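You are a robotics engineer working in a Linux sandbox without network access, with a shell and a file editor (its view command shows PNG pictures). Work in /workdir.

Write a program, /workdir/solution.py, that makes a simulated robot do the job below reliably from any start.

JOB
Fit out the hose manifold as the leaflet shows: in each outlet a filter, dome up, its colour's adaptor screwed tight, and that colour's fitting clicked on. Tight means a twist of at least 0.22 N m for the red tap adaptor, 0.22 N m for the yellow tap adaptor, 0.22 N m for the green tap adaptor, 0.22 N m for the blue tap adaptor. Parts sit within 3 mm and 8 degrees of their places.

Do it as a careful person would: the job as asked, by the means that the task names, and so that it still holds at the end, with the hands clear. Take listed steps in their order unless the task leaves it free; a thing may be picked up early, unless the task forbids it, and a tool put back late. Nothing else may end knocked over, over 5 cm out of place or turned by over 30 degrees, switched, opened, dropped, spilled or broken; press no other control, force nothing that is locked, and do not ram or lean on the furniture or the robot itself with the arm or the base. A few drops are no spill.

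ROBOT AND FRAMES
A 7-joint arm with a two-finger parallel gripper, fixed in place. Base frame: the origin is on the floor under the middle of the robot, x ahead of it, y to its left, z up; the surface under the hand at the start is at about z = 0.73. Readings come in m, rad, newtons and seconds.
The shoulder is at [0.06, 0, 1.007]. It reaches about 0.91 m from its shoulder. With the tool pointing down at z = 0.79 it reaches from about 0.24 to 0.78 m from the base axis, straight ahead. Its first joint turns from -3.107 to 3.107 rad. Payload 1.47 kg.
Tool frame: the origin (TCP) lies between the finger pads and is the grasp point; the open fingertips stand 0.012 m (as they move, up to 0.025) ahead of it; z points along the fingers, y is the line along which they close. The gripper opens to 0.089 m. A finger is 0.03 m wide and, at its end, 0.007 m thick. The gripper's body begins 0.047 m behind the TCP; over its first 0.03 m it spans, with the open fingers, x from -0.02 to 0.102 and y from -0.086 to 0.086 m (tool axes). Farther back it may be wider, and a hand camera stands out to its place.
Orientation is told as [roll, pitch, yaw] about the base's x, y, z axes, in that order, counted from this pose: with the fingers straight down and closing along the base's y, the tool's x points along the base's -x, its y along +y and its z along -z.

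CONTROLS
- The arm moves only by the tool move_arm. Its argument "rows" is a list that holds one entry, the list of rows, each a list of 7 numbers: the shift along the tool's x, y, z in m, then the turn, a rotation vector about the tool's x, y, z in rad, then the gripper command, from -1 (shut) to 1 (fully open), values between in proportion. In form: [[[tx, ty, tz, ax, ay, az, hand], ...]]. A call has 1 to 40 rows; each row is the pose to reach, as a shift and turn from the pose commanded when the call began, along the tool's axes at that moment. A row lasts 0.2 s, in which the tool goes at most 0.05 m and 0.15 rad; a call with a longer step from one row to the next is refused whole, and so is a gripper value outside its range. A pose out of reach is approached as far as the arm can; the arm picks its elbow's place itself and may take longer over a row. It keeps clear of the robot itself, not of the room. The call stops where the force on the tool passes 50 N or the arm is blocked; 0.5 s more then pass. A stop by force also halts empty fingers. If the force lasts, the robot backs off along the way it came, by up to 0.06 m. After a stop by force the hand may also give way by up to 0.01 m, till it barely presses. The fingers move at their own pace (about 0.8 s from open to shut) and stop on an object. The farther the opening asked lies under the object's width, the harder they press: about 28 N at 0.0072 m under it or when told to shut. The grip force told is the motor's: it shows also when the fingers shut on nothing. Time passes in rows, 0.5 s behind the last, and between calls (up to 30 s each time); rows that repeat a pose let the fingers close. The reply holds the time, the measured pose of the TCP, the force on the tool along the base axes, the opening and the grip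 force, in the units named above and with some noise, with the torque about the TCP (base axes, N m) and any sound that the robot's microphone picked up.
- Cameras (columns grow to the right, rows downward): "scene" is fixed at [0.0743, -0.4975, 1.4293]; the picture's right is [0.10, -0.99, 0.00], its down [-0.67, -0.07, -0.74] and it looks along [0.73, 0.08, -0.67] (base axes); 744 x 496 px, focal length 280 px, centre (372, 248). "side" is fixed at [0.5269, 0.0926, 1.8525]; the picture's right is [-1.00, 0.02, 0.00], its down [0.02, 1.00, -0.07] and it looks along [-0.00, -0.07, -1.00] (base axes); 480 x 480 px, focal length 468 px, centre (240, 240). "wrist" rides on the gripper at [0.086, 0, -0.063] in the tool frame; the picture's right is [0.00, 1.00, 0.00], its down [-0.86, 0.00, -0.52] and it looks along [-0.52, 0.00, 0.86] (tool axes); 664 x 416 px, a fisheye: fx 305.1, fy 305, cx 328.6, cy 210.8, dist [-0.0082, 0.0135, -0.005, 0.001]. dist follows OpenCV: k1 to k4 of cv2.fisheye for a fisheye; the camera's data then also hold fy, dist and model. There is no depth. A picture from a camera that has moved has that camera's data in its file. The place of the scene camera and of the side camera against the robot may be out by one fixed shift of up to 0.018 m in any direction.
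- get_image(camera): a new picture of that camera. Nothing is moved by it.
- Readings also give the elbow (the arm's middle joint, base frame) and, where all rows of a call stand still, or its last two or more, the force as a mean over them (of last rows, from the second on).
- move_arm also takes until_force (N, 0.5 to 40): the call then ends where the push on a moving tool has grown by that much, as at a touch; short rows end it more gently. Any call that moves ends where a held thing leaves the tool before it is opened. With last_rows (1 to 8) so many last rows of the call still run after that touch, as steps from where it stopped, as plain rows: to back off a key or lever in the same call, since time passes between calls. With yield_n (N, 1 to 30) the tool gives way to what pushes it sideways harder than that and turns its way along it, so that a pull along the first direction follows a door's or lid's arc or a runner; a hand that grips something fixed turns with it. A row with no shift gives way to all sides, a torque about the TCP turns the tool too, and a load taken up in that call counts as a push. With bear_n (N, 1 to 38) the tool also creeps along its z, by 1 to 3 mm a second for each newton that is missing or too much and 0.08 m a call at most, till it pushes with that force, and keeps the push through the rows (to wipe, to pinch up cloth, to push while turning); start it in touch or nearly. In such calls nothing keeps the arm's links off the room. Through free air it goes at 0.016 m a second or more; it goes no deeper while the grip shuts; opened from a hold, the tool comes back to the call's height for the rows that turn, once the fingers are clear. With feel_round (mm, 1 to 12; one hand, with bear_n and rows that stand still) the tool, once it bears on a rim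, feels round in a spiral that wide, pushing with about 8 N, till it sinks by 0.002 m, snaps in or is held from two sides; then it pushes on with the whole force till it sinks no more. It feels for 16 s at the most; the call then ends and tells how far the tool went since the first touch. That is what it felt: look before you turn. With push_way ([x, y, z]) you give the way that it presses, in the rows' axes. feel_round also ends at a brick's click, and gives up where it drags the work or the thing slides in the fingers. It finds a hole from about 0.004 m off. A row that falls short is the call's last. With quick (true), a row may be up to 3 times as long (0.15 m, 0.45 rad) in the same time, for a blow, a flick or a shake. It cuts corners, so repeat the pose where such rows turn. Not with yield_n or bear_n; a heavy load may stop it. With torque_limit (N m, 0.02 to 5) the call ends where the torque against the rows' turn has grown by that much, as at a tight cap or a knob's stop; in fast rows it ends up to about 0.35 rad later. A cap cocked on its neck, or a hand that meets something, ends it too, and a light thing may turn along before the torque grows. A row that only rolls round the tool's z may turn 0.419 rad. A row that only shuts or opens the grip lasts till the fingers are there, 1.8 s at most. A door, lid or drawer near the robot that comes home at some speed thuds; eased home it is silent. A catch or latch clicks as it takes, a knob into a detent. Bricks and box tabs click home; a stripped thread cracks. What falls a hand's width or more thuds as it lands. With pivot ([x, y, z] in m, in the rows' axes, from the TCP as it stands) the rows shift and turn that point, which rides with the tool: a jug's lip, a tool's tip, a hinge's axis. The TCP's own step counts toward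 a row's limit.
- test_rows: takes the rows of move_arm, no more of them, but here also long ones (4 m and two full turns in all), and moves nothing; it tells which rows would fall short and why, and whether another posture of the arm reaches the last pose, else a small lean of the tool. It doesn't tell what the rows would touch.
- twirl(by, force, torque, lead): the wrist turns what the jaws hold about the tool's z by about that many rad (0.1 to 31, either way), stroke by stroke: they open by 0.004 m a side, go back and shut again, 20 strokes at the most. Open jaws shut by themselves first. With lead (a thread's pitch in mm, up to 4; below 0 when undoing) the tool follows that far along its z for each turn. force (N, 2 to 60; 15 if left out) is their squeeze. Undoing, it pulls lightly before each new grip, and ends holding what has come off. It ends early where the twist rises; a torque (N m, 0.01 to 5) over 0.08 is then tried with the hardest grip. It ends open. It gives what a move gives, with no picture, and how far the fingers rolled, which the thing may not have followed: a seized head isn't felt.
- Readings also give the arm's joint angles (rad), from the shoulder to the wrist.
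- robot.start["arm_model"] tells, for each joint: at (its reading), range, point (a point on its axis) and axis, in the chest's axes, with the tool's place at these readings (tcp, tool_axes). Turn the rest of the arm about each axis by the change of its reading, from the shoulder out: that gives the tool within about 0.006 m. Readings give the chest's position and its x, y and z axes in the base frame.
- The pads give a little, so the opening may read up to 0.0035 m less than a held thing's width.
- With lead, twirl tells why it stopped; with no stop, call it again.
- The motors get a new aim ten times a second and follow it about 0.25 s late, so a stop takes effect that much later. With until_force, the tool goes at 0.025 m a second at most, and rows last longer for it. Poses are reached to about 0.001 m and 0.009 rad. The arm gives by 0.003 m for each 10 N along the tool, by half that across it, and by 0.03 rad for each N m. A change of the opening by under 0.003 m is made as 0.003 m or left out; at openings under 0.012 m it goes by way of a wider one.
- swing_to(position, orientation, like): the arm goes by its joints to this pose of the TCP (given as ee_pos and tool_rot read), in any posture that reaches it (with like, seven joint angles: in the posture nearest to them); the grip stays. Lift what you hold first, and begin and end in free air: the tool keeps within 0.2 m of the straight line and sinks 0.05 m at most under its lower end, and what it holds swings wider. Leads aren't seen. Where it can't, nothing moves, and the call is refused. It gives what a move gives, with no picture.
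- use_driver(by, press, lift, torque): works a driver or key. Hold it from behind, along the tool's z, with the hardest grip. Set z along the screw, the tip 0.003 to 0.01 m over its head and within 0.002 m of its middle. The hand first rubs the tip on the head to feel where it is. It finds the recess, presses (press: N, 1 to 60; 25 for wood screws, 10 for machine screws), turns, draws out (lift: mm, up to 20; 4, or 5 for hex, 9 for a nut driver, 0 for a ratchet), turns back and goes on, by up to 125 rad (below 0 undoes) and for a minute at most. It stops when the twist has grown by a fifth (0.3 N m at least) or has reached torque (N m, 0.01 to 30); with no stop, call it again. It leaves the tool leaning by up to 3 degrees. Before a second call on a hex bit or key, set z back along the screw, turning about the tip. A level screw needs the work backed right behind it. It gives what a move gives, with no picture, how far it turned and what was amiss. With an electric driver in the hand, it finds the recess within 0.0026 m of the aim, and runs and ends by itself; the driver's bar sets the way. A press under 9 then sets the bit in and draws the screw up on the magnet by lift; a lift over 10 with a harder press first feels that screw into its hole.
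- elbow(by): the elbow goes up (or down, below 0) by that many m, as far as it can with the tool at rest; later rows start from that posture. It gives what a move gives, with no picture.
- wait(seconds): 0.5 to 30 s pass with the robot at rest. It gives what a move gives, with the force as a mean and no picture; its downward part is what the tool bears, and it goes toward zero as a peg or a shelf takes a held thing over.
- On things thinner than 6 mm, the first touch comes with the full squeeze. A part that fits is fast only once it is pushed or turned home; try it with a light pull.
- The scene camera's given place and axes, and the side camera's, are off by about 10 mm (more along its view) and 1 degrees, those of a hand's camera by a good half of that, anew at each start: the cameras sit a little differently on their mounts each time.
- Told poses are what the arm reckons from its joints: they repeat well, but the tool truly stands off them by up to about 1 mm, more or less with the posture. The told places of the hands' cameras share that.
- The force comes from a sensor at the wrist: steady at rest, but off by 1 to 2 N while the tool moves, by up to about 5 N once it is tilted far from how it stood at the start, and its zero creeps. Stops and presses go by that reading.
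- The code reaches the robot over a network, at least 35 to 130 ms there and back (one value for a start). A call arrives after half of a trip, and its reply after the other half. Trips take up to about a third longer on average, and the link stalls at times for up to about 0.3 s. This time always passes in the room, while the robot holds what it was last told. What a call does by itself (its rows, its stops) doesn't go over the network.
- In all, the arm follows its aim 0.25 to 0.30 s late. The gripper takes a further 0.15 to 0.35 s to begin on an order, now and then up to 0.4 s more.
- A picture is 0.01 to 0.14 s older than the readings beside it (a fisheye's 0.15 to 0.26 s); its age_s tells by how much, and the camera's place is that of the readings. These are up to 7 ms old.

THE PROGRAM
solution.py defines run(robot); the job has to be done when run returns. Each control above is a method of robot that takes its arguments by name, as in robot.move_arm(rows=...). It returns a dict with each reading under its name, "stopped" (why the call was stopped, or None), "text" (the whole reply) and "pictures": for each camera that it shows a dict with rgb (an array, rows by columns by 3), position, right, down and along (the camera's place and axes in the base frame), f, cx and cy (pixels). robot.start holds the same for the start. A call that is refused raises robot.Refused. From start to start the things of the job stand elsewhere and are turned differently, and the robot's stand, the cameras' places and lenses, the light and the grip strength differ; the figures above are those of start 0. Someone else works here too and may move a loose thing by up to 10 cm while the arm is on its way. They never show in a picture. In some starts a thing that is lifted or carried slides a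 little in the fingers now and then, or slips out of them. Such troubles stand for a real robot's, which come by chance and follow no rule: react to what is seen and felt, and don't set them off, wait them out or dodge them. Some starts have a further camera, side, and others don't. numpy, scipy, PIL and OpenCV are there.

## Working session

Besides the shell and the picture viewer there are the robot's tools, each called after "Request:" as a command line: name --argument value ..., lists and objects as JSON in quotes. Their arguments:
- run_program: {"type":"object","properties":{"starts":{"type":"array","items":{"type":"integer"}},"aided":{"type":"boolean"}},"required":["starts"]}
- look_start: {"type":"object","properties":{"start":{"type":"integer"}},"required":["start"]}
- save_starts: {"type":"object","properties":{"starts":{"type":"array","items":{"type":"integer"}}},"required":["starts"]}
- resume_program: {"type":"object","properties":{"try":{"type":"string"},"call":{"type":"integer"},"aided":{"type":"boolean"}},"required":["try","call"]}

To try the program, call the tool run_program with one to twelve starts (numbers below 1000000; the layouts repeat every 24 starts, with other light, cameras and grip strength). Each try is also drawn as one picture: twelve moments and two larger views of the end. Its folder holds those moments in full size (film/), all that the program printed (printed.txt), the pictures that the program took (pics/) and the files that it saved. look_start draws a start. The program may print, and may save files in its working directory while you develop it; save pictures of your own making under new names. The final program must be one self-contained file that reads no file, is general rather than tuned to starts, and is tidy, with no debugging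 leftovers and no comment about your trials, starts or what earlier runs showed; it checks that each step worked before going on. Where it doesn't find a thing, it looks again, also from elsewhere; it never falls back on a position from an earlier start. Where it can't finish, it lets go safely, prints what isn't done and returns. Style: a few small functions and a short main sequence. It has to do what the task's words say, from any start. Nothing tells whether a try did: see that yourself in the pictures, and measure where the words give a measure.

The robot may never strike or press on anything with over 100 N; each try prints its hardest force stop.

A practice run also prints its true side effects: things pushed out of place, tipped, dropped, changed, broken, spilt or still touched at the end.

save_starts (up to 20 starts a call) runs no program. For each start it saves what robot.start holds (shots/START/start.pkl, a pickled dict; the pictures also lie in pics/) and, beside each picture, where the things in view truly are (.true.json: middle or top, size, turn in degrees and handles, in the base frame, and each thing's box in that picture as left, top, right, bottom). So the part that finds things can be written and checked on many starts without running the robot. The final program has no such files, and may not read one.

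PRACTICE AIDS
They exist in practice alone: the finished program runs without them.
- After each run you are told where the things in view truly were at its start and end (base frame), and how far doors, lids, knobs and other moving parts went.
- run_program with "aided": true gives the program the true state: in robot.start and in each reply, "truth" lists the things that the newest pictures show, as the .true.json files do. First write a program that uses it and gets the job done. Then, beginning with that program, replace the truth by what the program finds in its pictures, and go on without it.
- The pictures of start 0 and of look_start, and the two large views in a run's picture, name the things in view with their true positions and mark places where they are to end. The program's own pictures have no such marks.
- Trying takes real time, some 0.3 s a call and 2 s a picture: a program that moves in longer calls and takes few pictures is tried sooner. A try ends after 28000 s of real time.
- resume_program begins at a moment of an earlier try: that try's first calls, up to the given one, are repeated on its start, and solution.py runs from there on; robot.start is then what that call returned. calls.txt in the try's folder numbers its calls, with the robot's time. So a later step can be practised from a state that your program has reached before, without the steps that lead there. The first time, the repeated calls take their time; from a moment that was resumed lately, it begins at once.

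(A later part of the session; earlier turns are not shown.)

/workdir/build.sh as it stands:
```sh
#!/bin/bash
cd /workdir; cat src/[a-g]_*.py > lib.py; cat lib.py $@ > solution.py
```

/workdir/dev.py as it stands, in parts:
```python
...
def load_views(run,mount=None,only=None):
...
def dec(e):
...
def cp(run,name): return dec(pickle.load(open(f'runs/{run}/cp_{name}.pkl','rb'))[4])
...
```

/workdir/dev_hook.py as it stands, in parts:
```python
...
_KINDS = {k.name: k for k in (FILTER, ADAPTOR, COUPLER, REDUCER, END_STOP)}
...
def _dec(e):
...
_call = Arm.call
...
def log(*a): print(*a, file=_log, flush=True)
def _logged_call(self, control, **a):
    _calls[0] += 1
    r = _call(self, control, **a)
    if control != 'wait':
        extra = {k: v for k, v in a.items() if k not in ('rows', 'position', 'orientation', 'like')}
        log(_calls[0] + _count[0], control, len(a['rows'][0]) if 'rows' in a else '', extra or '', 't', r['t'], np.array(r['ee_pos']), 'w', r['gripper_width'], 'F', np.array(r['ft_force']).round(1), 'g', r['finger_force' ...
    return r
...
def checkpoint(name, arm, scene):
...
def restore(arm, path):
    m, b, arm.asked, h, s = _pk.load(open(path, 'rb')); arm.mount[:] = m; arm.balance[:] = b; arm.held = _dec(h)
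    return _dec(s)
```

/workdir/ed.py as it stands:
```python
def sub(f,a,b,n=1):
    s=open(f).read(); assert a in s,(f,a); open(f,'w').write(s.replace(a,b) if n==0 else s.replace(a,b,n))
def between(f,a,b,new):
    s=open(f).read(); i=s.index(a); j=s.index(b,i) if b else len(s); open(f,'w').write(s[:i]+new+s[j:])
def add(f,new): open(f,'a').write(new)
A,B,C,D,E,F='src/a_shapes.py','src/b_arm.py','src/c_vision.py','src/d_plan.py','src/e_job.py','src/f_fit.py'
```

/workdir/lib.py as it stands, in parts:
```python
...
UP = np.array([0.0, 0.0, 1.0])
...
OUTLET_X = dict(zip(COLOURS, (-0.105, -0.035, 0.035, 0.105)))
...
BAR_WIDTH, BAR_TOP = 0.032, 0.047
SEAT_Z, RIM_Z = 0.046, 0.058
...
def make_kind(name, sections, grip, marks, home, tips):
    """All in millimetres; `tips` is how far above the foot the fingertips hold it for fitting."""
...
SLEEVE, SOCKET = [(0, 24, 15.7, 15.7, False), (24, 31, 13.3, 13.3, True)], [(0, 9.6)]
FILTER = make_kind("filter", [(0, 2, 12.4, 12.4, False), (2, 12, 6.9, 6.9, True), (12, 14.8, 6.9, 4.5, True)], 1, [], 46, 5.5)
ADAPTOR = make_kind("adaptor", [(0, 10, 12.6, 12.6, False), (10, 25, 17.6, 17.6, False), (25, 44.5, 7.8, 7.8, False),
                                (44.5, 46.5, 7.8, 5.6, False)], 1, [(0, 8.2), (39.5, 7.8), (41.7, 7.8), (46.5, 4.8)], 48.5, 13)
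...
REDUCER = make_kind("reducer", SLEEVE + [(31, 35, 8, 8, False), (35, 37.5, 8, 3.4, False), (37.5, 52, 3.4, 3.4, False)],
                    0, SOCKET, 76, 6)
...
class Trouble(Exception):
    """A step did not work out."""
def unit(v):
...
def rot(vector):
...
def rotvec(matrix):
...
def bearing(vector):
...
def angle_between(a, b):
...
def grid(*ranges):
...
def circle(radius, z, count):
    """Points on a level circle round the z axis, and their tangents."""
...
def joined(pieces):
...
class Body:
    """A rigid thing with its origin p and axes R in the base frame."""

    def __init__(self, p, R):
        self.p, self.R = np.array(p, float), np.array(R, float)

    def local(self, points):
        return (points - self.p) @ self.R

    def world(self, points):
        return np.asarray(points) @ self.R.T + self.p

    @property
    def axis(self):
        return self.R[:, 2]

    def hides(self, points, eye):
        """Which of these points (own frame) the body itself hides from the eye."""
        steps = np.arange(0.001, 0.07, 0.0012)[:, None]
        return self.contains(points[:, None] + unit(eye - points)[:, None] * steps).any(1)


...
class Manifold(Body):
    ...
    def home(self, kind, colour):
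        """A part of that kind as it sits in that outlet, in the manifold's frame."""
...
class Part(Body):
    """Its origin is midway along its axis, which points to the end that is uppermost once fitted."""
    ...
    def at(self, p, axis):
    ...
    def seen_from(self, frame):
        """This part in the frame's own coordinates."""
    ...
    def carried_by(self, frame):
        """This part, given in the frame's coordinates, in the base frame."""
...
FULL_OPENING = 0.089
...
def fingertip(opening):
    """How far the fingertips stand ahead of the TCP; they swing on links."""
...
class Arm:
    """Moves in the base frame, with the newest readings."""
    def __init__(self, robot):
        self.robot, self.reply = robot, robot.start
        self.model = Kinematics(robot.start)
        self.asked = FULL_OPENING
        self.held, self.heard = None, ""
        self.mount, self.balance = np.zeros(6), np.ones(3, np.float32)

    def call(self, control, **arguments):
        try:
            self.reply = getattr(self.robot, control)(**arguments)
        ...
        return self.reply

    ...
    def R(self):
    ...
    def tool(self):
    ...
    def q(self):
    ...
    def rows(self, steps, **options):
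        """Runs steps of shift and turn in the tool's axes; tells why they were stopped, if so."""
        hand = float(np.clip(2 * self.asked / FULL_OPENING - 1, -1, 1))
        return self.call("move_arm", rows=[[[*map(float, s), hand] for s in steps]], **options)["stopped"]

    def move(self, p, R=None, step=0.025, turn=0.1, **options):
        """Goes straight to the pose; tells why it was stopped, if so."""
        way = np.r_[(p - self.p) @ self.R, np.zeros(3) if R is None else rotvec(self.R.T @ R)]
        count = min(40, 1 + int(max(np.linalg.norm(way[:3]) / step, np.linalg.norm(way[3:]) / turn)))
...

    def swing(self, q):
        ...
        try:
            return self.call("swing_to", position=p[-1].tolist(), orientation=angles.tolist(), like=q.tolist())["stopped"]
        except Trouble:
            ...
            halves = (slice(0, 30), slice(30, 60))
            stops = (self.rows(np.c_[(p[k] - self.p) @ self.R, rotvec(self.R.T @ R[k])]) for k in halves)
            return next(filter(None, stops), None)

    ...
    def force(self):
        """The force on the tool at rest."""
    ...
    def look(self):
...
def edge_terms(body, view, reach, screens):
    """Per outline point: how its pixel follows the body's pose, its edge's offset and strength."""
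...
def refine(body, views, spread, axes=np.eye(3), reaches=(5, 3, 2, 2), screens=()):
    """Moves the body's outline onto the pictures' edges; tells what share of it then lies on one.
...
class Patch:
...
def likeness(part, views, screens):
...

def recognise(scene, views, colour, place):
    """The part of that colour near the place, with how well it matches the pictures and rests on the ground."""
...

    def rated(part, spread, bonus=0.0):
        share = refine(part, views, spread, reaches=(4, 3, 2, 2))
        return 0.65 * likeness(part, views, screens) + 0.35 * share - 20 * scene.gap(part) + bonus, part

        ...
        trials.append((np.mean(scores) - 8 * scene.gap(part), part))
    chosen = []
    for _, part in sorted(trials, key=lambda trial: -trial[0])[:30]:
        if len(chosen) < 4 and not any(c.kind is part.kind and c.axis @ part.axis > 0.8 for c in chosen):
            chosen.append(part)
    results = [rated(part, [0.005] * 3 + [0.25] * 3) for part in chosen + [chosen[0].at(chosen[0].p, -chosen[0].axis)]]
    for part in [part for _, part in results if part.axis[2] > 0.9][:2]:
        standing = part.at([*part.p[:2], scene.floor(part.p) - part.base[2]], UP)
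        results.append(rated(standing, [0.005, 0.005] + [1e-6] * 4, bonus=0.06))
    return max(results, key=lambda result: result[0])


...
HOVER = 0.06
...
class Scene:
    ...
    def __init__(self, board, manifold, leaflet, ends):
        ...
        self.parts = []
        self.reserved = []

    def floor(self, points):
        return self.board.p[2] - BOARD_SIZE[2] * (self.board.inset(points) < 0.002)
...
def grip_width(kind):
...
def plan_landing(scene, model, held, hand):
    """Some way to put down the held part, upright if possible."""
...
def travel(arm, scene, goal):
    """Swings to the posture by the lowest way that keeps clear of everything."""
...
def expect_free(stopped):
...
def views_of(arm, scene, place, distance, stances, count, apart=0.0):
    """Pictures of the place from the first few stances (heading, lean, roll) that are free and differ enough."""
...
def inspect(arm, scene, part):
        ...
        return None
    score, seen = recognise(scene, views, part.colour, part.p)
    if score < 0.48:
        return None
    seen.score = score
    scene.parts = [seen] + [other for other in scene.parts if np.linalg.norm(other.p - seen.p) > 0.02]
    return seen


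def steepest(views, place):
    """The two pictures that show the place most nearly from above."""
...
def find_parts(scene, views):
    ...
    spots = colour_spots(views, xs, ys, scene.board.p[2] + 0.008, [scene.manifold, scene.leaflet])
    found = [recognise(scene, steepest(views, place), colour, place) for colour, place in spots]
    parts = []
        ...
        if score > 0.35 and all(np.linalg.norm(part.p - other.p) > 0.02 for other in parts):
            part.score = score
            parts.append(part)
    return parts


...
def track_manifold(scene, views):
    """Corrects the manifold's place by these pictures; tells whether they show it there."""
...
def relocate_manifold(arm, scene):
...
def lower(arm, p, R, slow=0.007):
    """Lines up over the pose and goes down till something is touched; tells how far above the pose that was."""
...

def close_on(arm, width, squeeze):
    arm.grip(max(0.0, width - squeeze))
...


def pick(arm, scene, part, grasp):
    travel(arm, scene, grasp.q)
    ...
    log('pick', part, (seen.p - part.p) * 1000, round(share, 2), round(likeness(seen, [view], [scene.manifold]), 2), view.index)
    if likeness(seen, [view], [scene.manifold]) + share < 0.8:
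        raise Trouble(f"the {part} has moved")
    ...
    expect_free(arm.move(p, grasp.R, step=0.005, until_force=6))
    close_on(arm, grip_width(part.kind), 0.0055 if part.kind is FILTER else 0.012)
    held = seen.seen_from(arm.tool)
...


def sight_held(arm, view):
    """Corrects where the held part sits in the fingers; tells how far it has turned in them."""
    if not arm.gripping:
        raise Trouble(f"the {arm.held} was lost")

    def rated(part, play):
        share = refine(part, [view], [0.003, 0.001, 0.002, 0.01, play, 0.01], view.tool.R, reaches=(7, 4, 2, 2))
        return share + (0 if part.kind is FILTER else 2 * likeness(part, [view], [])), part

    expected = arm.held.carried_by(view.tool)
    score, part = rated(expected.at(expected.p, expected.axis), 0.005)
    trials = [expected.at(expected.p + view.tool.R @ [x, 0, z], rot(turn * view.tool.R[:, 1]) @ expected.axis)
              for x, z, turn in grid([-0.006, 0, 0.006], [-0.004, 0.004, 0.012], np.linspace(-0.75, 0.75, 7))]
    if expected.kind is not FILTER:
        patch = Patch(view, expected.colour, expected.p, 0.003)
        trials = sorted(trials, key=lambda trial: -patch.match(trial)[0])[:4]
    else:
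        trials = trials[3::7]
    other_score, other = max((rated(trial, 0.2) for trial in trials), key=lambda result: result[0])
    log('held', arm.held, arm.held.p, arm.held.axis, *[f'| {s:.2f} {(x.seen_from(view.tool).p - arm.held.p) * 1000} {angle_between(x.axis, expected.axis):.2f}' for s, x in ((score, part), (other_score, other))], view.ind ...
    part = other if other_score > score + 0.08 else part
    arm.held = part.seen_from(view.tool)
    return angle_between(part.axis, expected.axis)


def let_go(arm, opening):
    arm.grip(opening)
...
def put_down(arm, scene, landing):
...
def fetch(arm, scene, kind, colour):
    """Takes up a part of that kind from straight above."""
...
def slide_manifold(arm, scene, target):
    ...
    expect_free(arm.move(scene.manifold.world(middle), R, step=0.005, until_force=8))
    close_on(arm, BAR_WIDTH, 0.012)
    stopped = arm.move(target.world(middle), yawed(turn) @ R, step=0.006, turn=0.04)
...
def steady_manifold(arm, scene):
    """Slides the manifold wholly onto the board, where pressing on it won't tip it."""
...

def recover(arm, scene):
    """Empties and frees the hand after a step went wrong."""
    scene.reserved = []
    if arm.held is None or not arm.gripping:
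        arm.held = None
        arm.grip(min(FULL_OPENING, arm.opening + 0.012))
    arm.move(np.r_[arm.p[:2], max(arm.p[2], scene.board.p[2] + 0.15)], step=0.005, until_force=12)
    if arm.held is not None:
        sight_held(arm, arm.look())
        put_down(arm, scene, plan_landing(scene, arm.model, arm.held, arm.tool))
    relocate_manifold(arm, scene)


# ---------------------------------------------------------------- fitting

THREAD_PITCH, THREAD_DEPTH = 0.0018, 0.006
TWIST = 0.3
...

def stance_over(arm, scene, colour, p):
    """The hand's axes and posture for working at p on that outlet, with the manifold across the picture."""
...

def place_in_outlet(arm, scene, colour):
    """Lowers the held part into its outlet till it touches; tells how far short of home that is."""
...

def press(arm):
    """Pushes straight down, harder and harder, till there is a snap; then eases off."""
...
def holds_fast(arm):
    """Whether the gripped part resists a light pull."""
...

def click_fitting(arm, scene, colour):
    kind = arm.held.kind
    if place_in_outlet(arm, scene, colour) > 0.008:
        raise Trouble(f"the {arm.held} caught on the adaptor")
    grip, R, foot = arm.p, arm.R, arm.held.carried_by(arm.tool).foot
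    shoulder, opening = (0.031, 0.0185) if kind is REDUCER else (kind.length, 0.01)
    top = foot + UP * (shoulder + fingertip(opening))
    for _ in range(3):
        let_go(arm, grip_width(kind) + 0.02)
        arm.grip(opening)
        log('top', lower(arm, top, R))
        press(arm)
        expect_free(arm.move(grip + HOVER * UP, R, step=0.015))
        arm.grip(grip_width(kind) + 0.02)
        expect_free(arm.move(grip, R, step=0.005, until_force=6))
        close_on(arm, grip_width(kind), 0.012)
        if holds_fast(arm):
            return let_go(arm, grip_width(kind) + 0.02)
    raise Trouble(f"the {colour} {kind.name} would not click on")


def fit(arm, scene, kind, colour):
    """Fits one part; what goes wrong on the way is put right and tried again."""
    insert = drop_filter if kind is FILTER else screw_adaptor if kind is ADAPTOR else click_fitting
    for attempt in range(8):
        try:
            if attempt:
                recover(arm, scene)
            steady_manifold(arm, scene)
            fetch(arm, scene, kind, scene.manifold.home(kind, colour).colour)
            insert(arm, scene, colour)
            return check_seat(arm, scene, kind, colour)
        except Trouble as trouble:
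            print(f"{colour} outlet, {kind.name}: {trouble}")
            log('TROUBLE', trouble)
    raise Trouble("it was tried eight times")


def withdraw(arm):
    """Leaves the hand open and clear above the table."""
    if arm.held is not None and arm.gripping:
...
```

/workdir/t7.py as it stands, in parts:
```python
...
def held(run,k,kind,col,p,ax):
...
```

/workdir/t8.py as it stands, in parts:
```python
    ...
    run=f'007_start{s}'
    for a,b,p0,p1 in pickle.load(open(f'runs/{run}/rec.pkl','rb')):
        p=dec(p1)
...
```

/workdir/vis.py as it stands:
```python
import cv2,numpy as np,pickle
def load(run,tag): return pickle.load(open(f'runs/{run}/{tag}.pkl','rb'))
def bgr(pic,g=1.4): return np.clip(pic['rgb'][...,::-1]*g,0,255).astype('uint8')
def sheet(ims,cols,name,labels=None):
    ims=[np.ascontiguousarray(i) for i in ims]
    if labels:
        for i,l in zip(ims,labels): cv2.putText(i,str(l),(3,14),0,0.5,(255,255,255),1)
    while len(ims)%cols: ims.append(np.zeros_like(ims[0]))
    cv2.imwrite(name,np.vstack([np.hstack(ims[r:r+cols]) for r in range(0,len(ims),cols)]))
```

```bash
cd /workdir && grep -E "MAP|target|held" runs/015_start0/log.txt | cut -c5-260
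```

```text
(0, 0, 0) err [-0.   0.1  0.1] [-0.   0.1  0.1] [0. 0. 0.]
(0, 0, 0) err [-0.   0.1  0.1] [-0.   0.1  0.1] [0. 0. 0.]
(0, 0.3, 0) err [-0.  -0.2  0.1] [-0.  -0.2  0.1] [0. 0. 0.]
(0, 0.3, 0) err [-0.  -0.5  0.1] [-0.  -0.5  0.1] [0. 0. 0.]
(0, 0.3, 0) err [-0.  0.  0.] [-0.1 -0.1  0. ] [0. 0. 0.]
(0, 0.3, 0) err [-0.1 -0.4  0. ] [-0.1 -0.4  0. ] [0. 0. 0.]
(0, 0.3, 0) err [-0.1 -0.7  0. ] [-0.1 -0.7  0. ] [0. 0. 0.]
(0, 0.3, 0) err [0.1 0.1 0.2] [-0.   0.   0.2] [0. 0. 0.]
(0, -0.3, 0) err [-0.1 -0.3  0.1] [-0.  -0.6  0.2] [ 0. -0.  2.]
(0, -0.3, 0) err [-0.  -0.3  0.2] [-0.  -0.3  0.2] [0. 0. 0.]
(0, -0.3, 0) err [-0.   0.   0.2] [-0.   0.   0.2] [0. 0. 0.]
(0, -0.3, 0) err [-0.   0.3  0.2] [-0.   0.3  0.2] [0. 0. 0.]
(0, -0.3, 0) err [ 0.  -0.6  0.3] [ 0.  -0.4  0.3] [0. 0. 0.]
(0, -0.3, 0) err [ 0.  -0.2  0.3] [ 0.  -0.1  0.3] [0. 0. 0.]
(0, -0.3, 0) err [0.  0.1 0.3] [0.  0.2 0.3] [0. 0. 0.]
(0, -0.3, 0) err [ 0.1 -0.6  0.2] [ 0.  -0.4  0.3] [0. 0. 0.]
(0, 1, 0) err [-0.2 -0.2 -0.8] [-0.2 -0.3 -0.7] [0. 0. 0.]
(0, -1, 0) err [ 0.2 -0.7 -0.5] [ 0.2 -0.6 -0.4] [0. 0. 0.]
(0, 2, 0) err [-0.1 -0.2 -0.3] [-0.  -0.4 -0.4] [0. 0. 0.]
(0, -2, 0) err [ 0.  -0.5 -0.5] [ 0.  -0.4 -0.5] [0. 0. 0.]
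(0, 0, 5) err [-0.7 -0.4  0.2] [-0.4 -0.4 -0.2] [-0. -1. -0.]
(0, 0, 5) err [-0.1 -0.5 -0. ] [-0.  -0.5 -0.2] [-0. -1. -0.]
(0, 0, -10) err [-0.7 -0.3  0.1] [-0.6 -0.3 -0. ] [-0. -1. -0.]
(0.3, 0, 0) err [ 0.1 -0.1  0.1] [ 0.1 -0.1 -0.1] [-0. -1. -0.]
(0.3, 0, 0) err [-0.2 -0.1 -0.1] [-0.2 -0.1 -0.1] [0. 0. 0.]
(0.3, 0, 0) err [-0.5 -0.1 -0.1] [-0.5 -0.1 -0.1] [0. 0. 0.]
(0.3, 0, 0) err [ 0.  -0.2  0.1] [ 0.  -0.2 -0. ] [-0. -1. -0.]
(0.3, 0, 0) err [-0.3 -0.2 -0. ] [-0.3 -0.2 -0. ] [0. 0. 0.]
(0.3, 0, 0) err [-0.6 -0.2 -0. ] [-0.6 -0.2 -0. ] [0. 0. 0.]
(-0.3, 0, 0) err [-0.3 -0.2 -0. ] [-0.3 -0.2 -0. ] [0. 0. 0.]
(-0.3, 0, 0) err [ 0.  -0.2 -0. ] [ 0.  -0.2 -0. ] [0. 0. 0.]
(-0.3, 0, 0) err [ 0.3 -0.2 -0. ] [ 0.3 -0.2 -0. ] [0. 0. 0.]
(-0.3, 0, 0) err [-0.2 -0.2 -0. ] [-0.2 -0.2  0.1] [0. 0. 0.]
(-0.3, 0, 0) err [ 0.1 -0.2  0.1] [ 0.1 -0.2  0.1] [0. 0. 0.]
(-0.3, 0, 0) err [ 0.4 -0.2  0.1] [ 0.4 -0.2  0.1] [0. 0. 0.]
(-0.3, 0, 0) err [-0.3 -0.2  0.1] [-0.3 -0.2  0.3] [0. 0. 0.]
(-0.3, 0, 0) err [-0.  -0.2  0.2] [-0.  -0.2  0.2] [0. 0. 0.]
(1, 0, 0) err [-0.1 -0.2  0.5] [-0.1 -0.2  0.4] [-0. -1. -0.]
(-1, 0, 0) err [-0.2 -0.4  0.3] [-0.2 -0.3  0.4] [0. 0. 0.]
(2, 0, 0) err [-0.4 -0.2  0.1] [-0.4 -0.2 -0. ] [-0. -1. -0.]
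(-2, 0, 0) err [-0.2 -0.2 -0. ] [-0.3 -0.1  0.3] [0. 0. 0.]
(0, 0, 5) err [-0.1 -0.1  0. ] [-0.2 -0.   0.1] [0. 0. 0.]
(0, 0, 5) err [ 0.1 -0.3 -0.3] [ 0.1 -0.2 -0.1] [0. 0. 0.]
(0, 0, -10) err [-0.3  0.1 -0.1] [-0.3  0.1  0.1] [0. 0. 0.]
(0, 10, 0) err [-0.6 -0.8  0. ] [-0.5 -0.8  0.1] [0. 0. 0.]
(0, -10, 0) err [-0.5  0.6  0.1] [-0.6  0.2  0. ] [-0. -1. -0.]
(0, 0, 0) err [-0.6  0.2  0. ] [-0.6  0.2  0. ] [0. 0. 0.]
(0, -10, 0) err [-0.2 -0.2  0.2] [-0.1  0.   0.1] [-0. -1. -0.]
(0, 10, 0) err [-0.3 -0.   0. ] [-0.3 -0.2  0.2] [0. 0. 0.]
(0, 0, 0) err [-0.3 -0.2  0.1] [-0.3 -0.2  0.1] [0. 0. 0.]
```

```bash
cd /workdir && cat > t9.py <<'EOF'
from dev import *
import lib
m=cp('012_start0','4').manifold; m.fitted=[]
vs=load_views('012_start0',only=(25,26)); refine(m,vs,[0.003, 0.003, 0.0005, 0.002, 0.002, 0.02])
for t in (-0.5,-0.25,0,0.25,0.5):
    h=m.home(FILTER,'red'); s=h.at(h.p+[0,0,0.005*abs(t)*2],rot([t,0,0])@UP).carried_by(m)
    sh=refine(s,vs,[0.003]*3+[0.2]*3,screens=[m]); s=s.seen_from(m); print(t,round(sh,2),((s.p-h.p)*1000).round(1),s.axis.round(2))
# filter shape
data=[]
for run in ('007_start0','007_start13','007_start14'):
    for a,b,_,seen in pickle.load(open(f'runs/{run}/rec.pkl','rb')):
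        seen=dec(seen)
        if seen is not None and seen.kind is FILTER and seen.axis[2]>0.99: data.append((seen,load_views(run,only=range(a,b))))
print(len(data))
def cost(x):
    k=make_kind('f',[(0,x[0],x[1],x[1],False),(x[0],x[2],x[3],x[3],True),(x[2],x[4],x[3],x[5],True)],1,[],46,5.5)
    tot=[]
    for seen,vs in data:
        p=Part(k,'black',seen.foot+UP*k.length/2,UP); refine(p,vs,[0.002,0.002,0.0005]+[1e-6]*3,reaches=(2,2))
        J,o,st=joined([edge_terms(p,v,2,()) for v in vs]); tot.append(np.mean(np.minimum(st/10,1)*np.exp(-(o/0.6)**2)))
    return np.mean(tot)
x=np.array([2,12.4,12,6.9,14.8,4.5]); best=cost(x); print(best)
for step in (0.5,0.25,0.25,0.12):
    for i in range(6):
        for d in (step,-step):
            y=x.copy(); y[i]+=d; c=cost(y)
            if c>best: x,best=y,c; break
    print(x,best)
EOF
python t9.py
```

```text
-0.5 0.52 [-0.  -0.5  5.9] [-0.01  0.37  0.93]
-0.25 0.55 [-0.  -0.5  5.3] [-0.01  0.31  0.95]
0 0.46 [-0.  -1.8  0.2] [-0.   -0.01  1.  ]
0.25 0.55 [ 0.  -2.3  2.8] [-0.01 -0.09  1.  ]
0.5 0.43 [0.3 0.2 4.5] [-0.06 -0.45  0.89]
11
0.7166708476277862
[ 1.5 12.4 12.5  6.9 14.8  4.5] 0.7279639954647272
[ 1.5  12.4  12.5   7.15 14.8   4.5 ] 0.7548159025743051
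[ 1.75 12.4  12.25  7.15 14.8   4.5 ] 0.7609859154867684
[ 1.75 12.4  12.13  7.15 14.92  4.5 ] 0.7633820621643516
```

```bash
cd /workdir && cat > e.py <<'EOF'
from ed import *
sub(A,'[(0, 2, 12.4, 12.4, False), (2, 12, 6.9, 6.9, True), (12, 14.8, 6.9, 4.5, True)]','[(0, 1.8, 12.4, 12.4, False), (1.8, 12.1, 7.1, 7.1, True), (12.1, 14.9, 7.1, 4.5, True)]')
between(B,'    def call(self, control','    @property\n    def p(self)','''    def call(self, control, aim=None, **arguments):
        """Runs a control and keeps track of the commanded pose, which the next rows count from."""
        try:
            self.reply = getattr(self.robot, control)(**arguments)
        except self.robot.Refused as refusal:
            raise Trouble(f"{control} was refused: {refusal}") from None
        self.heard += str(self.reply.get("heard", ""))
        aim = aim or self.aim
        there = np.linalg.norm(aim.p - self.p) < 0.0015 and np.linalg.norm(rotvec(aim.R.T @ self.R)) < 0.01
        self.aim = aim if there and not self.reply["stopped"] else self.tool
        return self.reply

''')
sub(B,"        self.asked = FULL_OPENING\n","        self.aim, self.asked = self.tool, FULL_OPENING\n")
sub(B,'''        return self.call("move_arm", rows=''','''        aim = Body(self.aim.world(steps[-1][:3]), self.aim.R @ rot(steps[-1][3:]))
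        return self.call("move_arm", aim, rows=''')
sub(B,'''        way = np.r_[(p - self.p) @ self.R, np.zeros(3) if R is None else rotvec(self.R.T @ R)]''','''        way = np.r_[self.aim.local(p), np.zeros(3) if R is None else rotvec(self.aim.R.T @ R)]''')
sub(B,'''            return self.call("swing_to", position=p[-1].tolist(), orientation=angles.tolist(), like=q.tolist())["stopped"]''',
'''            pose = dict(position=p[-1].tolist(), orientation=angles.tolist(), like=q.tolist())
            return self.call("swing_to", Body(p[-1], R[-1]), **pose)["stopped"]''')
sub(B,'''self.rows(np.c_[(p[k] - self.p) @ self.R, rotvec(self.R.T @ R[k])])''','''self.rows(np.c_[self.aim.local(p[k]), rotvec(self.aim.R.T @ R[k])])''')
sub('dev_hook.py','def _logged_call(self, control, **a):','def _logged_call(self, control, aim=None, **a):')
sub('dev_hook.py','r = _call(self, control, **a)','r = _call(self, control, aim, **a)')
sub('dev_hook.py',"r['stopped'] or '', r.get","(r['stopped'] or '')[:60], r.get")

between(C,'    chosen = []\n','    for part in [part for _, part in results','''    chosen = []
    for _, part in sorted(trials, key=lambda trial: -trial[0]):
        if len(chosen) < tries and not any(c.kind is part.kind and c.axis @ part.axis > 0.94 for c in chosen):
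            chosen.append(part)
    results = sorted((rated(part, [0.005] * 3 + [0.25] * 3) for part in chosen), key=lambda result: -result[0])
    best = results[0][1]
    results += [rated(best.at(best.p, way * best.axis), [0.005] * 3 + [0.25] * 3) for way in (1, -1)]
''')
sub(C,'def recognise(scene, views, colour, place):','def recognise(scene, views, colour, place, tries):')
sub(C,'0.65 * likeness(part, views, screens) + 0.35 * share','(likeness(part, views, screens) + share) / 2')
sub(E,'recognise(scene, views, part.colour, part.p)','recognise(scene, views, part.colour, part.p, 14)')
sub(E,'steepest(views, place), colour, place)','steepest(views, place), colour, place, 5)')
EOF
python e.py; ./build.sh dev_hook.py; grep -m1 "stopped in row" runs/012_start0/log.txt; cat > t9.py <<'EOF'
from dev import *
import dev
def est(held,view):
    y=view.tool.R[:,1]; level=unit(np.cross(y,UP)); axes=np.c_[level,y,np.cross(level,y)]
    e=held.carried_by(view.tool); p=e.at(e.p,e.axis)
    sh=refine(p,[view],[0.00005,0.001,0.002,0.01,0.005,0.01],axes,reaches=(7,4,2,2))
    return sh,(p.p-e.p)@axes*1000,likeness(p,[view],[])
for run in ('012_start0','012_start1','012_start3','012_start5'):
    L=open(f'runs/{run}/log.txt').read().split('\n'); first=False; res={}
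    for l in L:
        if l.startswith('pick'): first=True
        if l.startswith('held') and first:
            first=False
            name=l[5:l.index('[')].strip(); a=[np.array(x.split(),float) for x in re.findall(r'\[([^\]]*)\]',l)]
            kind=FILTER if name=='filter' else dev._KINDS[name.split(' ',1)[1]]
            v=load_views(run,only=[int(l.split()[-1])])[0]
            sh,d,lk=est(Part(kind,'black' if kind is FILTER else name.split()[0],a[0],a[1]),v)
            res.setdefault((kind.name,a[1][2]<-0.99),[]).append([sh,lk,*d[1:]])
    for k,r in res.items():
        r=np.array(r); print(run,k,len(r),'min',r.min(0).round(2),'med',np.median(r,0).round(2),'max',r.max(0).round(2))
EOF
python t9.py
```

```text
90 move_arm 19 {'until_force': 3} t 158.6 [0.6021 0.1144 0.8311] w 0.012 F [-0.4 -0.2  0.3] g 13.7 stopped in row 9: the force on the tool changed by as much as was asked; the commanded pose now lies on the row's line, as far along as the tool got 
012_start0 ('filter', np.True_) 4 min [ 0.43  0.16  0.05 -0.07] med [0.43 0.18 0.15 0.13] max [0.45 0.19 0.24 0.28]
012_start0 ('adaptor', np.False_) 6 min [ 0.2   0.84 -0.24 -0.43] med [ 0.59  0.9   0.24 -0.02] max [0.69 0.95 0.83 0.84]
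012_start0 ('adaptor', np.True_) 25 min [ 0.15  0.71 -0.41 -0.77] med [0.62 0.87 0.4  0.45] max [0.68 0.92 0.71 1.14]
012_start1 ('filter', np.True_) 4 min [ 0.43  0.17  0.09 -0.07] med [0.46 0.38 0.16 0.4 ] max [0.5  0.43 0.2  1.22]
012_start1 ('filter', np.False_) 1 min [0.65 0.41 0.1  0.51] med [0.65 0.41 0.1  0.51] max [0.65 0.41 0.1  0.51]
012_start1 ('adaptor', np.False_) 5 min [ 0.38  0.86 -0.88 -0.89] med [ 0.59  0.89 -0.47  0.02] max [0.59 0.93 0.61 0.42]
012_start1 ('adaptor', np.True_) 23 min [ 0.56  0.9  -0.22 -0.  ] med [0.65 0.92 0.2  0.39] max [0.75 0.94 0.56 0.84]
012_start1 ('coupler', np.False_) 4 min [ 0.42  0.76 -0.27 -1.67] med [0.54 0.78 0.55 0.32] max [0.6  0.88 0.67 0.92]
012_start1 ('coupler', np.True_) 2 min [ 0.55  0.84 -0.01  0.14] med [0.58 0.84 0.12 0.16] max [0.6  0.85 0.24 0.18]
012_start1 ('reducer', np.False_) 1 min [ 0.52  0.74 -0.16  0.63] med [ 0.52  0.74 -0.16  0.63] max [ 0.52  0.74 -0.16  0.63]
012_start1 ('reducer', np.True_) 3 min [ 0.58  0.79  0.19 -0.14] med [0.59 0.79 0.29 0.48] max [0.6  0.8  0.37 0.66]
012_start1 ('end stop', np.True_) 1 min [0.89 0.96 0.21 0.4 ] med [0.89 0.96 0.21 0.4 ] max [0.89 0.96 0.21 0.4 ]
012_start3 ('filter', np.True_) 10 min [ 0.41  0.1   0.02 -0.08] med [0.48 0.14 0.2  0.57] max [0.63 0.21 0.37 1.01]
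012_start5 ('filter', np.True_) 8 min [0.36 0.15 0.24 0.41] med [0.4  0.18 0.42 0.72] max [0.52 0.2  0.48 1.08]
```

```bash
cd /workdir && cat > e.py <<'EOF'
from ed import *
between(E,'def sight_held(','def let_go(','''def sight_held(arm, view):
    """Corrects where the held part sits in the fingers; tells whether it has slid or turned in them."""
    if not arm.gripping:
        raise Trouble(f"the {arm.held} was lost")
    if arm.held.kind is FILTER:
        return False
    expected, pinch = arm.held.carried_by(view.tool), view.tool.R[:, 1]
    axes = np.c_[unit(np.cross(pinch, UP)), pinch, unit(UP - pinch * pinch[2])]
    pivot = expected.foot + expected.axis * np.mean(expected.kind.grip[:2])

    def rated(part, play):
        share = refine(part, [view], [0.005 * play, 0.001, 0.002, 0.01, play, 0.01], axes, reaches=(7, 4, 2, 2))
        return share + likeness(part, [view], []), part

    score, part = rated(expected.at(expected.p, expected.axis), 0.005)
    trials = [expected.at(pivot + rot(turn * pinch) @ (expected.p - pivot) - slide * UP, rot(turn * pinch) @ expected.axis)
              for slide, turn in grid([0, 0.004, 0.008], np.linspace(-0.75, 0.75, 7))]
    other_score, other = max((rated(trial, 0.2) for trial in trials), key=lambda result: result[0])
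    log('held', arm.held, arm.held.p, arm.held.axis, *[f'| {s:.2f} {(x.seen_from(view.tool).p - arm.held.p) * 1000} {angle_between(x.axis, expected.axis):.2f}' for s, x in ((score, part), (other_score, other))], view.index)
    part = other if other_score > score + 0.12 else part
    arm.held = part.seen_from(view.tool)
    return np.linalg.norm(part.p - expected.p) > 0.002 or angle_between(part.axis, expected.axis) > 0.08


''')
sub(E,"    if likeness(seen, [view], [scene.manifold]) + share < 0.8:","    if share < 0.47 or likeness(seen, [view], [scene.manifold]) < 0.25:")
sub(E,"    seen.score = score\n","    log('inspect', seen, round(score, 2), seen.p, seen.axis, views[0].index)\n")
sub(E,"            part.score = score\n","")
sub(E,"    if score < 0.48:\n","    if score < 0.5:\n        log('nothing', part, part.p, round(score, 2), views[0].index)\n")
sub(E,"    close_on(arm, grip_width(part.kind), 0.0055 if part.kind is FILTER else 0.012)","    close_on(arm, grip_width(part.kind))")
between(E,'def close_on(','def pick(','''def squeeze(arm, width):
    """Grips a thing that wide, a filter more lightly than the rest."""
    arm.grip(width - min(0.012, 0.4 * width))
    return arm.gripping


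def close_on(arm, width):
    if not squeeze(arm, width) or abs(arm.opening - width + 0.0005) > 0.0035:
        raise Trouble(f"the fingers stopped at {arm.opening:.4f} instead of {width:.4f}")


''')
sub(E,'close_on(arm, BAR_WIDTH, 0.012)','close_on(arm, BAR_WIDTH)')
between(E,'def recover(',None,'''def recover(arm, scene):
    """Empties and frees the hand after a step went wrong."""
    scene.reserved = []
    clear = np.r_[arm.p[:2], max(arm.p[2], scene.board.p[2] + 0.15)]
    if arm.held is None or not arm.gripping or arm.move(clear, step=0.005, until_force=10):
        arm.held = None
        arm.grip(min(FULL_OPENING, arm.opening + 0.012))
        arm.move(clear, step=0.005, until_force=10)
    else:
        sight_held(arm, arm.look())
        put_down(arm, scene, plan_landing(scene, arm.model, arm.held, arm.tool))
    relocate_manifold(arm, scene)


''')
sub(D,"        self.reserved = []\n","        self.reserved = []\n        self.unchecked = None\n")

between(F,'THREAD_PITCH,','def stance_over','''THREAD_PITCH_MM = 1.8
TWIST = 0.3
PUSH = 36.0
SEARCH = np.vstack([np.zeros(3), -circle(0.0012, 0, 4)[0], -circle(0.0023, 0, 6)[0]])


''')
between(F,'def place_in_outlet','def press(','''def place_in_outlet(arm, scene, colour, slack):
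    """Lowers the held part into its outlet, trying round about till it stops less than `slack` short of home."""
    home = scene.manifold.home(arm.held.kind, colour)
    R, q = stance_over(arm, scene, colour, home.carried_by(scene.manifold).p + UP * arm.held.p[2])
    travel(arm, scene, q)
    view = arm.look()
    if sight_held(arm, view):
        raise Trouble(f"the {arm.held} has shifted in the fingers")
    if not track_manifold(scene, [view]):
        raise Trouble("the manifold has moved")
    p = home.carried_by(scene.manifold).p - R @ arm.held.p
    clear = scene.manifold.top(OUTLET_X[colour]) - home.kind.home + 0.003
    for offset in SEARCH @ R.T:
        short = lower(arm, p + offset, R, clear)
        log('short', home.kind.name, (offset @ R * 1000).round(1), round(short * 1000, 1))
        if short < slack:
            scene.unchecked = home
            return
        expect_free(arm.move(np.r_[arm.aim.p[:2], p[2] + clear]))
    raise Trouble(f"the {arm.held} would not go into its place")


def check_seat(arm, scene, colour):
    """Looks whether the part last put in sits at its place."""
    home = scene.unchecked
    place = home.carried_by(scene.manifold).p
    stances = [(bearing(-scene.manifold.R[:, 1]) + turn, lean, 0) for lean in (0.35, 0.0) for turn in (0, np.pi, 0.8, -0.8)]
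    stances.sort(key=lambda stance: np.cos(stance[0] - bearing(place)) < -0.6)
    views = views_of(arm, scene, place, 0.19, stances, 2, 0.3)
    track_manifold(scene, views)
    seen = home.carried_by(scene.manifold)
    share = refine(seen, views, [0.001] * 3 + [0.02] * 3, reaches=(3, 2, 2), screens=[scene.manifold])
    seen = seen.seen_from(scene.manifold)
    log('seat', seen, (seen.p - home.p) * 1000, seen.axis, round(share, 2), views[0].index)
    if share < (0.58 if home.kind is FILTER else 0.45) or np.linalg.norm(seen.p - home.p) > 0.003 or seen.axis[2] < 0.99:
        raise Trouble(f"the {seen} is not at its place")


def drop_filter(arm, scene, colour):
    place_in_outlet(arm, scene, colour, slack=0.009)
    let_go(arm, 0.034)


def twirl(arm, way, torque):
    """Turns the adaptor in or out till the twirl stops of itself; tells why it did, and how far it went."""
    turned, stopped = 0.0, None
    while not stopped and turned < 30:
        reply = arm.call("twirl", by=18 * way, force=20, torque=torque, lead=THREAD_PITCH_MM * way)
        turned, stopped = turned + abs(reply["fingers rolled"]), reply["stopped"]
        log('twirl', turned, stopped)
    return str(stopped), turned


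def screw_adaptor(arm, scene, colour):
    place_in_outlet(arm, scene, colour, slack=0.008)
    arm.held = None
    stopped, turned = twirl(arm, 1, TWIST)
    let_go(arm, 0.056)
    if "torque asked" not in stopped or turned < 10:
        raise Trouble("the adaptor did not get tight on its seat")


''')
between(F,'def click_fitting','def withdraw(','''def click_fitting(arm, scene, colour):
    kind = arm.held.kind
    place_in_outlet(arm, scene, colour, slack=0.005)
    grip, R, foot = arm.p, arm.aim.R, arm.held.carried_by(arm.tool).foot
    shoulder, opening = (0.031, 0.0185) if kind is REDUCER else (kind.length, 0.01)
    top = foot + UP * (shoulder + fingertip(opening))
    for _ in range(3):
        let_go(arm, grip_width(kind) + 0.02)
        arm.grip(opening)
        log('top', lower(arm, top, R))
        press(arm)
        expect_free(arm.move(grip + HOVER * UP, R, step=0.015))
        arm.grip(grip_width(kind) + 0.02)
        expect_free(arm.move(grip, R, step=0.005, until_force=6))
        close_on(arm, grip_width(kind))
        if holds_fast(arm):
            return let_go(arm, grip_width(kind) + 0.02)
    raise Trouble(f"the {kind.name} would not click on")


def take_out(arm, scene, colour):
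    """Takes whatever sits badly in the outlet back to the table; tells if it is a fitting that holds after all."""
    part = scene.unchecked.carried_by(scene.manifold)
    kind, width = part.kind, grip_width(part.kind)
    p = part.foot + UP * (max(kind.tips, RIM_Z + 0.001 - kind.home) + fingertip(width))
    R, q = stance_over(arm, scene, colour, p)
    arm.grip(width + 0.02)
    travel(arm, scene, q)
    lower(arm, p + 0.006 * UP * (kind is not FILTER), R)
    if squeeze(arm, width):
        if kind is ADAPTOR:
            twirl(arm, -1, 2 * TWIST)
        elif kind is not FILTER and holds_fast(arm):
            let_go(arm, width + 0.02)
            return True
        arm.held = part.at([0, 0, fingertip(width) + kind.tips - kind.length / 2], -UP)
    scene.unchecked = None
    recover(arm, scene)
    return False


def fit(arm, scene, kind, colour):
    """Fits one part; what goes wrong on the way is put right and tried again. Tells whether it is in."""
    insert = drop_filter if kind is FILTER else screw_adaptor if kind is ADAPTOR else click_fitting
    for attempt in range(10):
        try:
            if attempt:
                recover(arm, scene)
            if scene.unchecked is None or not take_out(arm, scene, colour):
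                steady_manifold(arm, scene)
                fetch(arm, scene, kind, scene.manifold.home(kind, colour).colour)
                insert(arm, scene, colour)
                check_seat(arm, scene, colour)
            scene.manifold.fitted.append(scene.unchecked)
            scene.unchecked = None
            return
        except Trouble as trouble:
            print(f"{colour} outlet, {kind.name}: {trouble}")
            log('TROUBLE', trouble)
    raise Trouble("it was tried ten times")


''')
sub('dev_hook.py',"    return _dec(s)","    s = _dec(s); s.__dict__.setdefault('unchecked', None); return s")
EOF
python e.py; cat > exp7.py <<'EOF'

def run(robot):
    arm=Arm(robot); scene=restore(arm,'/workdir/runs/012_start0/cp_0.pkl')
    for kind,colour in [(FILTER,'red'),(FILTER,'yellow'),(ADAPTOR,'red'),(ADAPTOR,'yellow')]:
        fit(arm,scene,kind,colour); checkpoint(kind.name+colour,arm,scene)
    withdraw(arm)
EOF
./build.sh dev_hook.py exp7.py; python -c "import solution"; rm -f log.txt
```

```text
(no output)
```

Request:
resume_program --try "012_start0" --call 51

```text
start 0: the program ran to its end; ended at 600 s after 195 calls; force stops 0; side effects: none; picture: runs/016_start0/film.png
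truly, at the start (base frame, m): hose manifold middle [0.583, 0.274, 0.771], turned 96.0 degrees; filter washer middle [0.748, 0.1, 0.749], turned 78.0 degrees; filter washer middle [0.714, -0.26, 0.749], turned 167.0 degrees; filter washer middle [0.472, 0.029, 0.749], turned -48.0 degrees; filter washer middle [0.475, -0.149, 0.749], turned -144.0 degrees; red tap adaptor middle [0.536, -0.259, 0.76], turned -165.0 degrees; red hose coupler middle [0.713, -0.051, 0.758], turned -164.0 degrees; yellow tap adaptor middle [0.639, -0.008, 0.76], turned 117.0 degrees; yellow drip reducer middle [0.683, -0.421, 0.758], turned -157.0 degrees; green tap adaptor middle [0.707, -0.211, 0.76], turned 174.0 degrees; green end stop middle [0.682, 0.351, 0.758], turned 119.0 degrees; blue tap adaptor middle [0.748, -0.106, 0.76], turned 119.0 degrees; blue hose coupler middle [0.743, -0.371, 0.758], turned -144.0 degrees; hose manifold board middle [0.619, -0.034, 0.736], turned -89.0 degrees
truly, at the end (base frame, m): hose manifold middle [0.581, 0.222, 0.771], turned 97.0 degrees; filter washer middle [0.748, 0.1, 0.749], turned 78.0 degrees; filter washer middle [0.714, -0.26, 0.749], turned 167.0 degrees; filter washer middle [0.594, 0.12, 0.795], turned -48.0 degrees; filter washer middle [0.586, 0.189, 0.795], turned -117.0 degrees; red tap adaptor middle [0.594, 0.119, 0.814], turned -88.0 degrees; red hose coupler middle [0.713, -0.052, 0.758], turned -164.0 degrees; yellow tap adaptor middle [0.585, 0.189, 0.814], turned -89.0 degrees; yellow drip reducer middle [0.683, -0.421, 0.758], turned -157.0 degrees; green tap adaptor middle [0.707, -0.211, 0.76], turned 174.0 degrees; green end stop middle [0.682, 0.351, 0.758], turned 119.0 degrees; blue tap adaptor middle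 [0.748, -0.106, 0.76], turned 119.0 degrees; blue hose coupler middle [0.743, -0.371, 0.758], turned -144.0 degrees; hose manifold board middle [0.619, -0.034, 0.736], turned -89.0 degrees
```

```bash
cd /workdir && cat > lg.sh <<'EOF'
#!/bin/bash
grep -vE "^[0-9]+ (move_arm|swing_to|twirl)" runs/$1/log.txt | cut -c1-${2:-170}
EOF
chmod +x lg.sh; ./lg.sh 016_start0
```

```text
slide [0.5836 0.2753 0.742 ] 1.6887190968015937 [0.5836 0.2153 0.742 ] 1.6887190968015937 []
inspect filter 0.93 [0.4721 0.0286 0.7494] [-0.  0.  1.] 4
pick filter [-0.1073 -0.1886 -0.    ] 0.9 0.62 6
short filter [0. 0. 0.] 6.6
seat filter [ 0.3489 -0.1904 -0.2332] [ 0.0011 -0.0031  1.    ] 0.75 8
CHECKPOINT filterred call 48
inspect filter 0.91 [ 0.4753 -0.1494  0.7494] [ 0. -0.  1.] 10
pick filter [ 0.1637 -0.0951 -0.    ] 0.87 0.66 12
short filter [0. 0. 0.] 6.5
seat filter [-0.1036 -0.4436 -0.3672] [-0.0005 -0.0041  1.    ] 0.79 14
CHECKPOINT filteryellow call 77
inspect red adaptor 0.85 [ 0.5359 -0.2592  0.7586] [-0.2666  0.9638  0.0098] 16
relay red adaptor [ 0.5359 -0.2592  0.7586] [-0.2666  0.9638  0.0098] tool z [ 0.1103 -0.3988 -0.9104] -> [ 0.5797 -0.1938  0.7652] [ 0. -0.  1.] [ 0.      0.9063 -0.4226
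pick red adaptor [ 1.0086 -1.8609  0.    ] 0.67 0.95 18
held red adaptor [0.001  0.     0.0163] [ 0.9074 -0.     -0.4203] | 1.52 [-0.0028  0.3387  0.0021] 0.00 | 1.51 [-0.0548  0.3435 -0.0085] 0.03 19
put -0.0014241979611285815
inspect red adaptor 0.93 [ 0.5798 -0.1953  0.7652] [ 0. -0.  1.] 20
pick red adaptor [ 0.1145 -0.3267  0.    ] 0.69 0.94 22
held red adaptor [-0.0003  0.      0.0142] [-0.002 -0.    -1.   ] | 1.49 [ 0.0016  0.5836 -0.9351] 0.00 | 1.48 [-0.2481  0.5825 -0.6698] 0.00 23
short adaptor [0. 0. 0.] 6.2
twirl 17.994 None
twirl 18.919 the twist at the wrist rose to the torque asked for
seat red adaptor [-0.1244 -0.1317  0.0288] [-0.0043  0.0044  1.    ] 0.65 24
CHECKPOINT adaptorred call 133
inspect yellow adaptor 0.85 [ 0.6387 -0.0088  0.7589] [-0.8982 -0.4396  0.0002] 26
relay yellow adaptor [ 0.6387 -0.0088  0.7589] [-0.8982 -0.4396  0.0002] tool z [ 0.3794  0.1857 -0.9064] -> [ 0.6197 -0.0338  0.7652] [ 0. -0.  1.] [ 0.      0.9063 -0.4
pick yellow adaptor [1.2548 0.3103 0.    ] 0.68 0.91 28
REFUSED [-0.087  0.136  0.033  2.241  0.501  0.426  2.21 ] [-0.5275  0.6921  0.0722  1.56    0.9064  1.6021 -2.3577]
held yellow adaptor [ 0.0018 -0.      0.0159] [ 0.9072 -0.     -0.4207] | 1.53 [-1.7518  0.3632  0.8183] 0.00 | 1.57 [-2.5033  0.3527  1.1154] 0.03 29
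put -0.0030629966260590225
inspect yellow adaptor 0.89 [ 0.6195 -0.0352  0.7652] [ 0. -0.  1.] 30
pick yellow adaptor [ 0.1053 -0.0155  0.    ] 0.68 0.91 32
held yellow adaptor [-0.0002  0.      0.0142] [ 0.002 -0.    -1.   ] | 1.50 [-0.0002  0.3281 -0.5648] 0.00 | 1.46 [-0.2673  0.3146 -0.1985] 0.01 33
short adaptor [0. 0. 0.] 5.6
twirl 17.994 None
twirl 18.744 the twist at the wrist rose to the torque asked for
seat yellow adaptor [-0.0244  0.3311 -0.0759] [-0.0019  0.001   1.    ] 0.7 34
CHECKPOINT adaptoryellow call 193
```

```bash
cd /workdir && cat > exp7.py <<'EOF'

def run(robot):
    arm=Arm(robot); scene=restore(arm,'/workdir/runs/016_start0/cp_adaptoryellow.pkl')
    part=scene.manifold.home(ADAPTOR,'red').carried_by(scene.manifold); w=grip_width(ADAPTOR)
    p=part.foot+UP*(ADAPTOR.tips+fingertip(w)); R,q=stance_over(arm,scene,'red',p)
    arm.grip(w+0.02); travel(arm,scene,q); arm.move(p,R,step=0.005,until_force=5); arm.grip(0.0); arm.force()
    R0=arm.R; log({k:v for k,v in arm.reply.items() if k not in ('pictures','text')})
    for d in [0.004]*9+[-0.006]*16:
        arm.rows([[0,0,0,0,0,d]]*3); log('TQ',d,round(rotvec(R0.T@arm.R)[2],4),np.array(arm.reply['wrist_torque'])[2],arm.heard)
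    let_go(arm,w+0.02)
    scene.unchecked=scene.manifold.fitted.pop(); log(take_out(arm,scene,'yellow'))
    scene.unchecked=scene.manifold.fitted.pop(1); log(take_out(arm,scene,'yellow'))
    withdraw(arm)
EOF
./build.sh dev_hook.py exp7.py; tail -5 runs/016_start0/calls.txt
```

```text
241 590.4 s swing_to
242 591.5 s wait
243 591.6 s get_image
244 593.2 s move_arm
245 599.8 s move_arm
```

Request:
resume_program --try "016_start0" --call 244

```text
start 0: the program ran to its end; ended at 827 s after 86 calls; force stops 0; side effects: none; picture: runs/017_start0/film.png
truly, at the start (base frame, m): hose manifold middle [0.583, 0.274, 0.771], turned 96.0 degrees; filter washer middle [0.748, 0.1, 0.749], turned 78.0 degrees; filter washer middle [0.714, -0.26, 0.749], turned 167.0 degrees; filter washer middle [0.472, 0.029, 0.749], turned -48.0 degrees; filter washer middle [0.475, -0.149, 0.749], turned -144.0 degrees; red tap adaptor middle [0.536, -0.259, 0.76], turned -165.0 degrees; red hose coupler middle [0.713, -0.051, 0.758], turned -164.0 degrees; yellow tap adaptor middle [0.639, -0.008, 0.76], turned 117.0 degrees; yellow drip reducer middle [0.683, -0.421, 0.758], turned -157.0 degrees; green tap adaptor middle [0.707, -0.211, 0.76], turned 174.0 degrees; green end stop middle [0.682, 0.351, 0.758], turned 119.0 degrees; blue tap adaptor middle [0.748, -0.106, 0.76], turned 119.0 degrees; blue hose coupler middle [0.743, -0.371, 0.758], turned -144.0 degrees; hose manifold board middle [0.619, -0.034, 0.736], turned -89.0 degrees
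truly, at the end (base frame, m): hose manifold middle [0.582, 0.221, 0.771], turned 97.0 degrees; filter washer middle [0.748, 0.1, 0.749], turned 78.0 degrees; filter washer middle [0.714, -0.26, 0.749], turned 167.0 degrees; filter washer middle [0.595, 0.12, 0.795], turned -47.0 degrees; filter washer middle [0.586, 0.188, 0.795], turned -117.0 degrees; red tap adaptor middle [0.595, 0.119, 0.814], turned -87.0 degrees; red hose coupler middle [0.713, -0.052, 0.758], turned -164.0 degrees; yellow tap adaptor middle [0.419, 0.167, 0.753], turned -128.0 degrees; yellow drip reducer middle [0.683, -0.421, 0.758], turned -157.0 degrees; green tap adaptor middle [0.707, -0.211, 0.76], turned 174.0 degrees; green end stop middle [0.682, 0.351, 0.758], turned 119.0 degrees; blue tap adaptor middle [0.748, -0.106, 0.76], turned 119.0 degrees; blue hose coupler middle [0.743, -0.371, 0.758], turned -144.0 degrees; hose manifold board middle [0.619, -0.034, 0.736], turned -89.0 degrees
```

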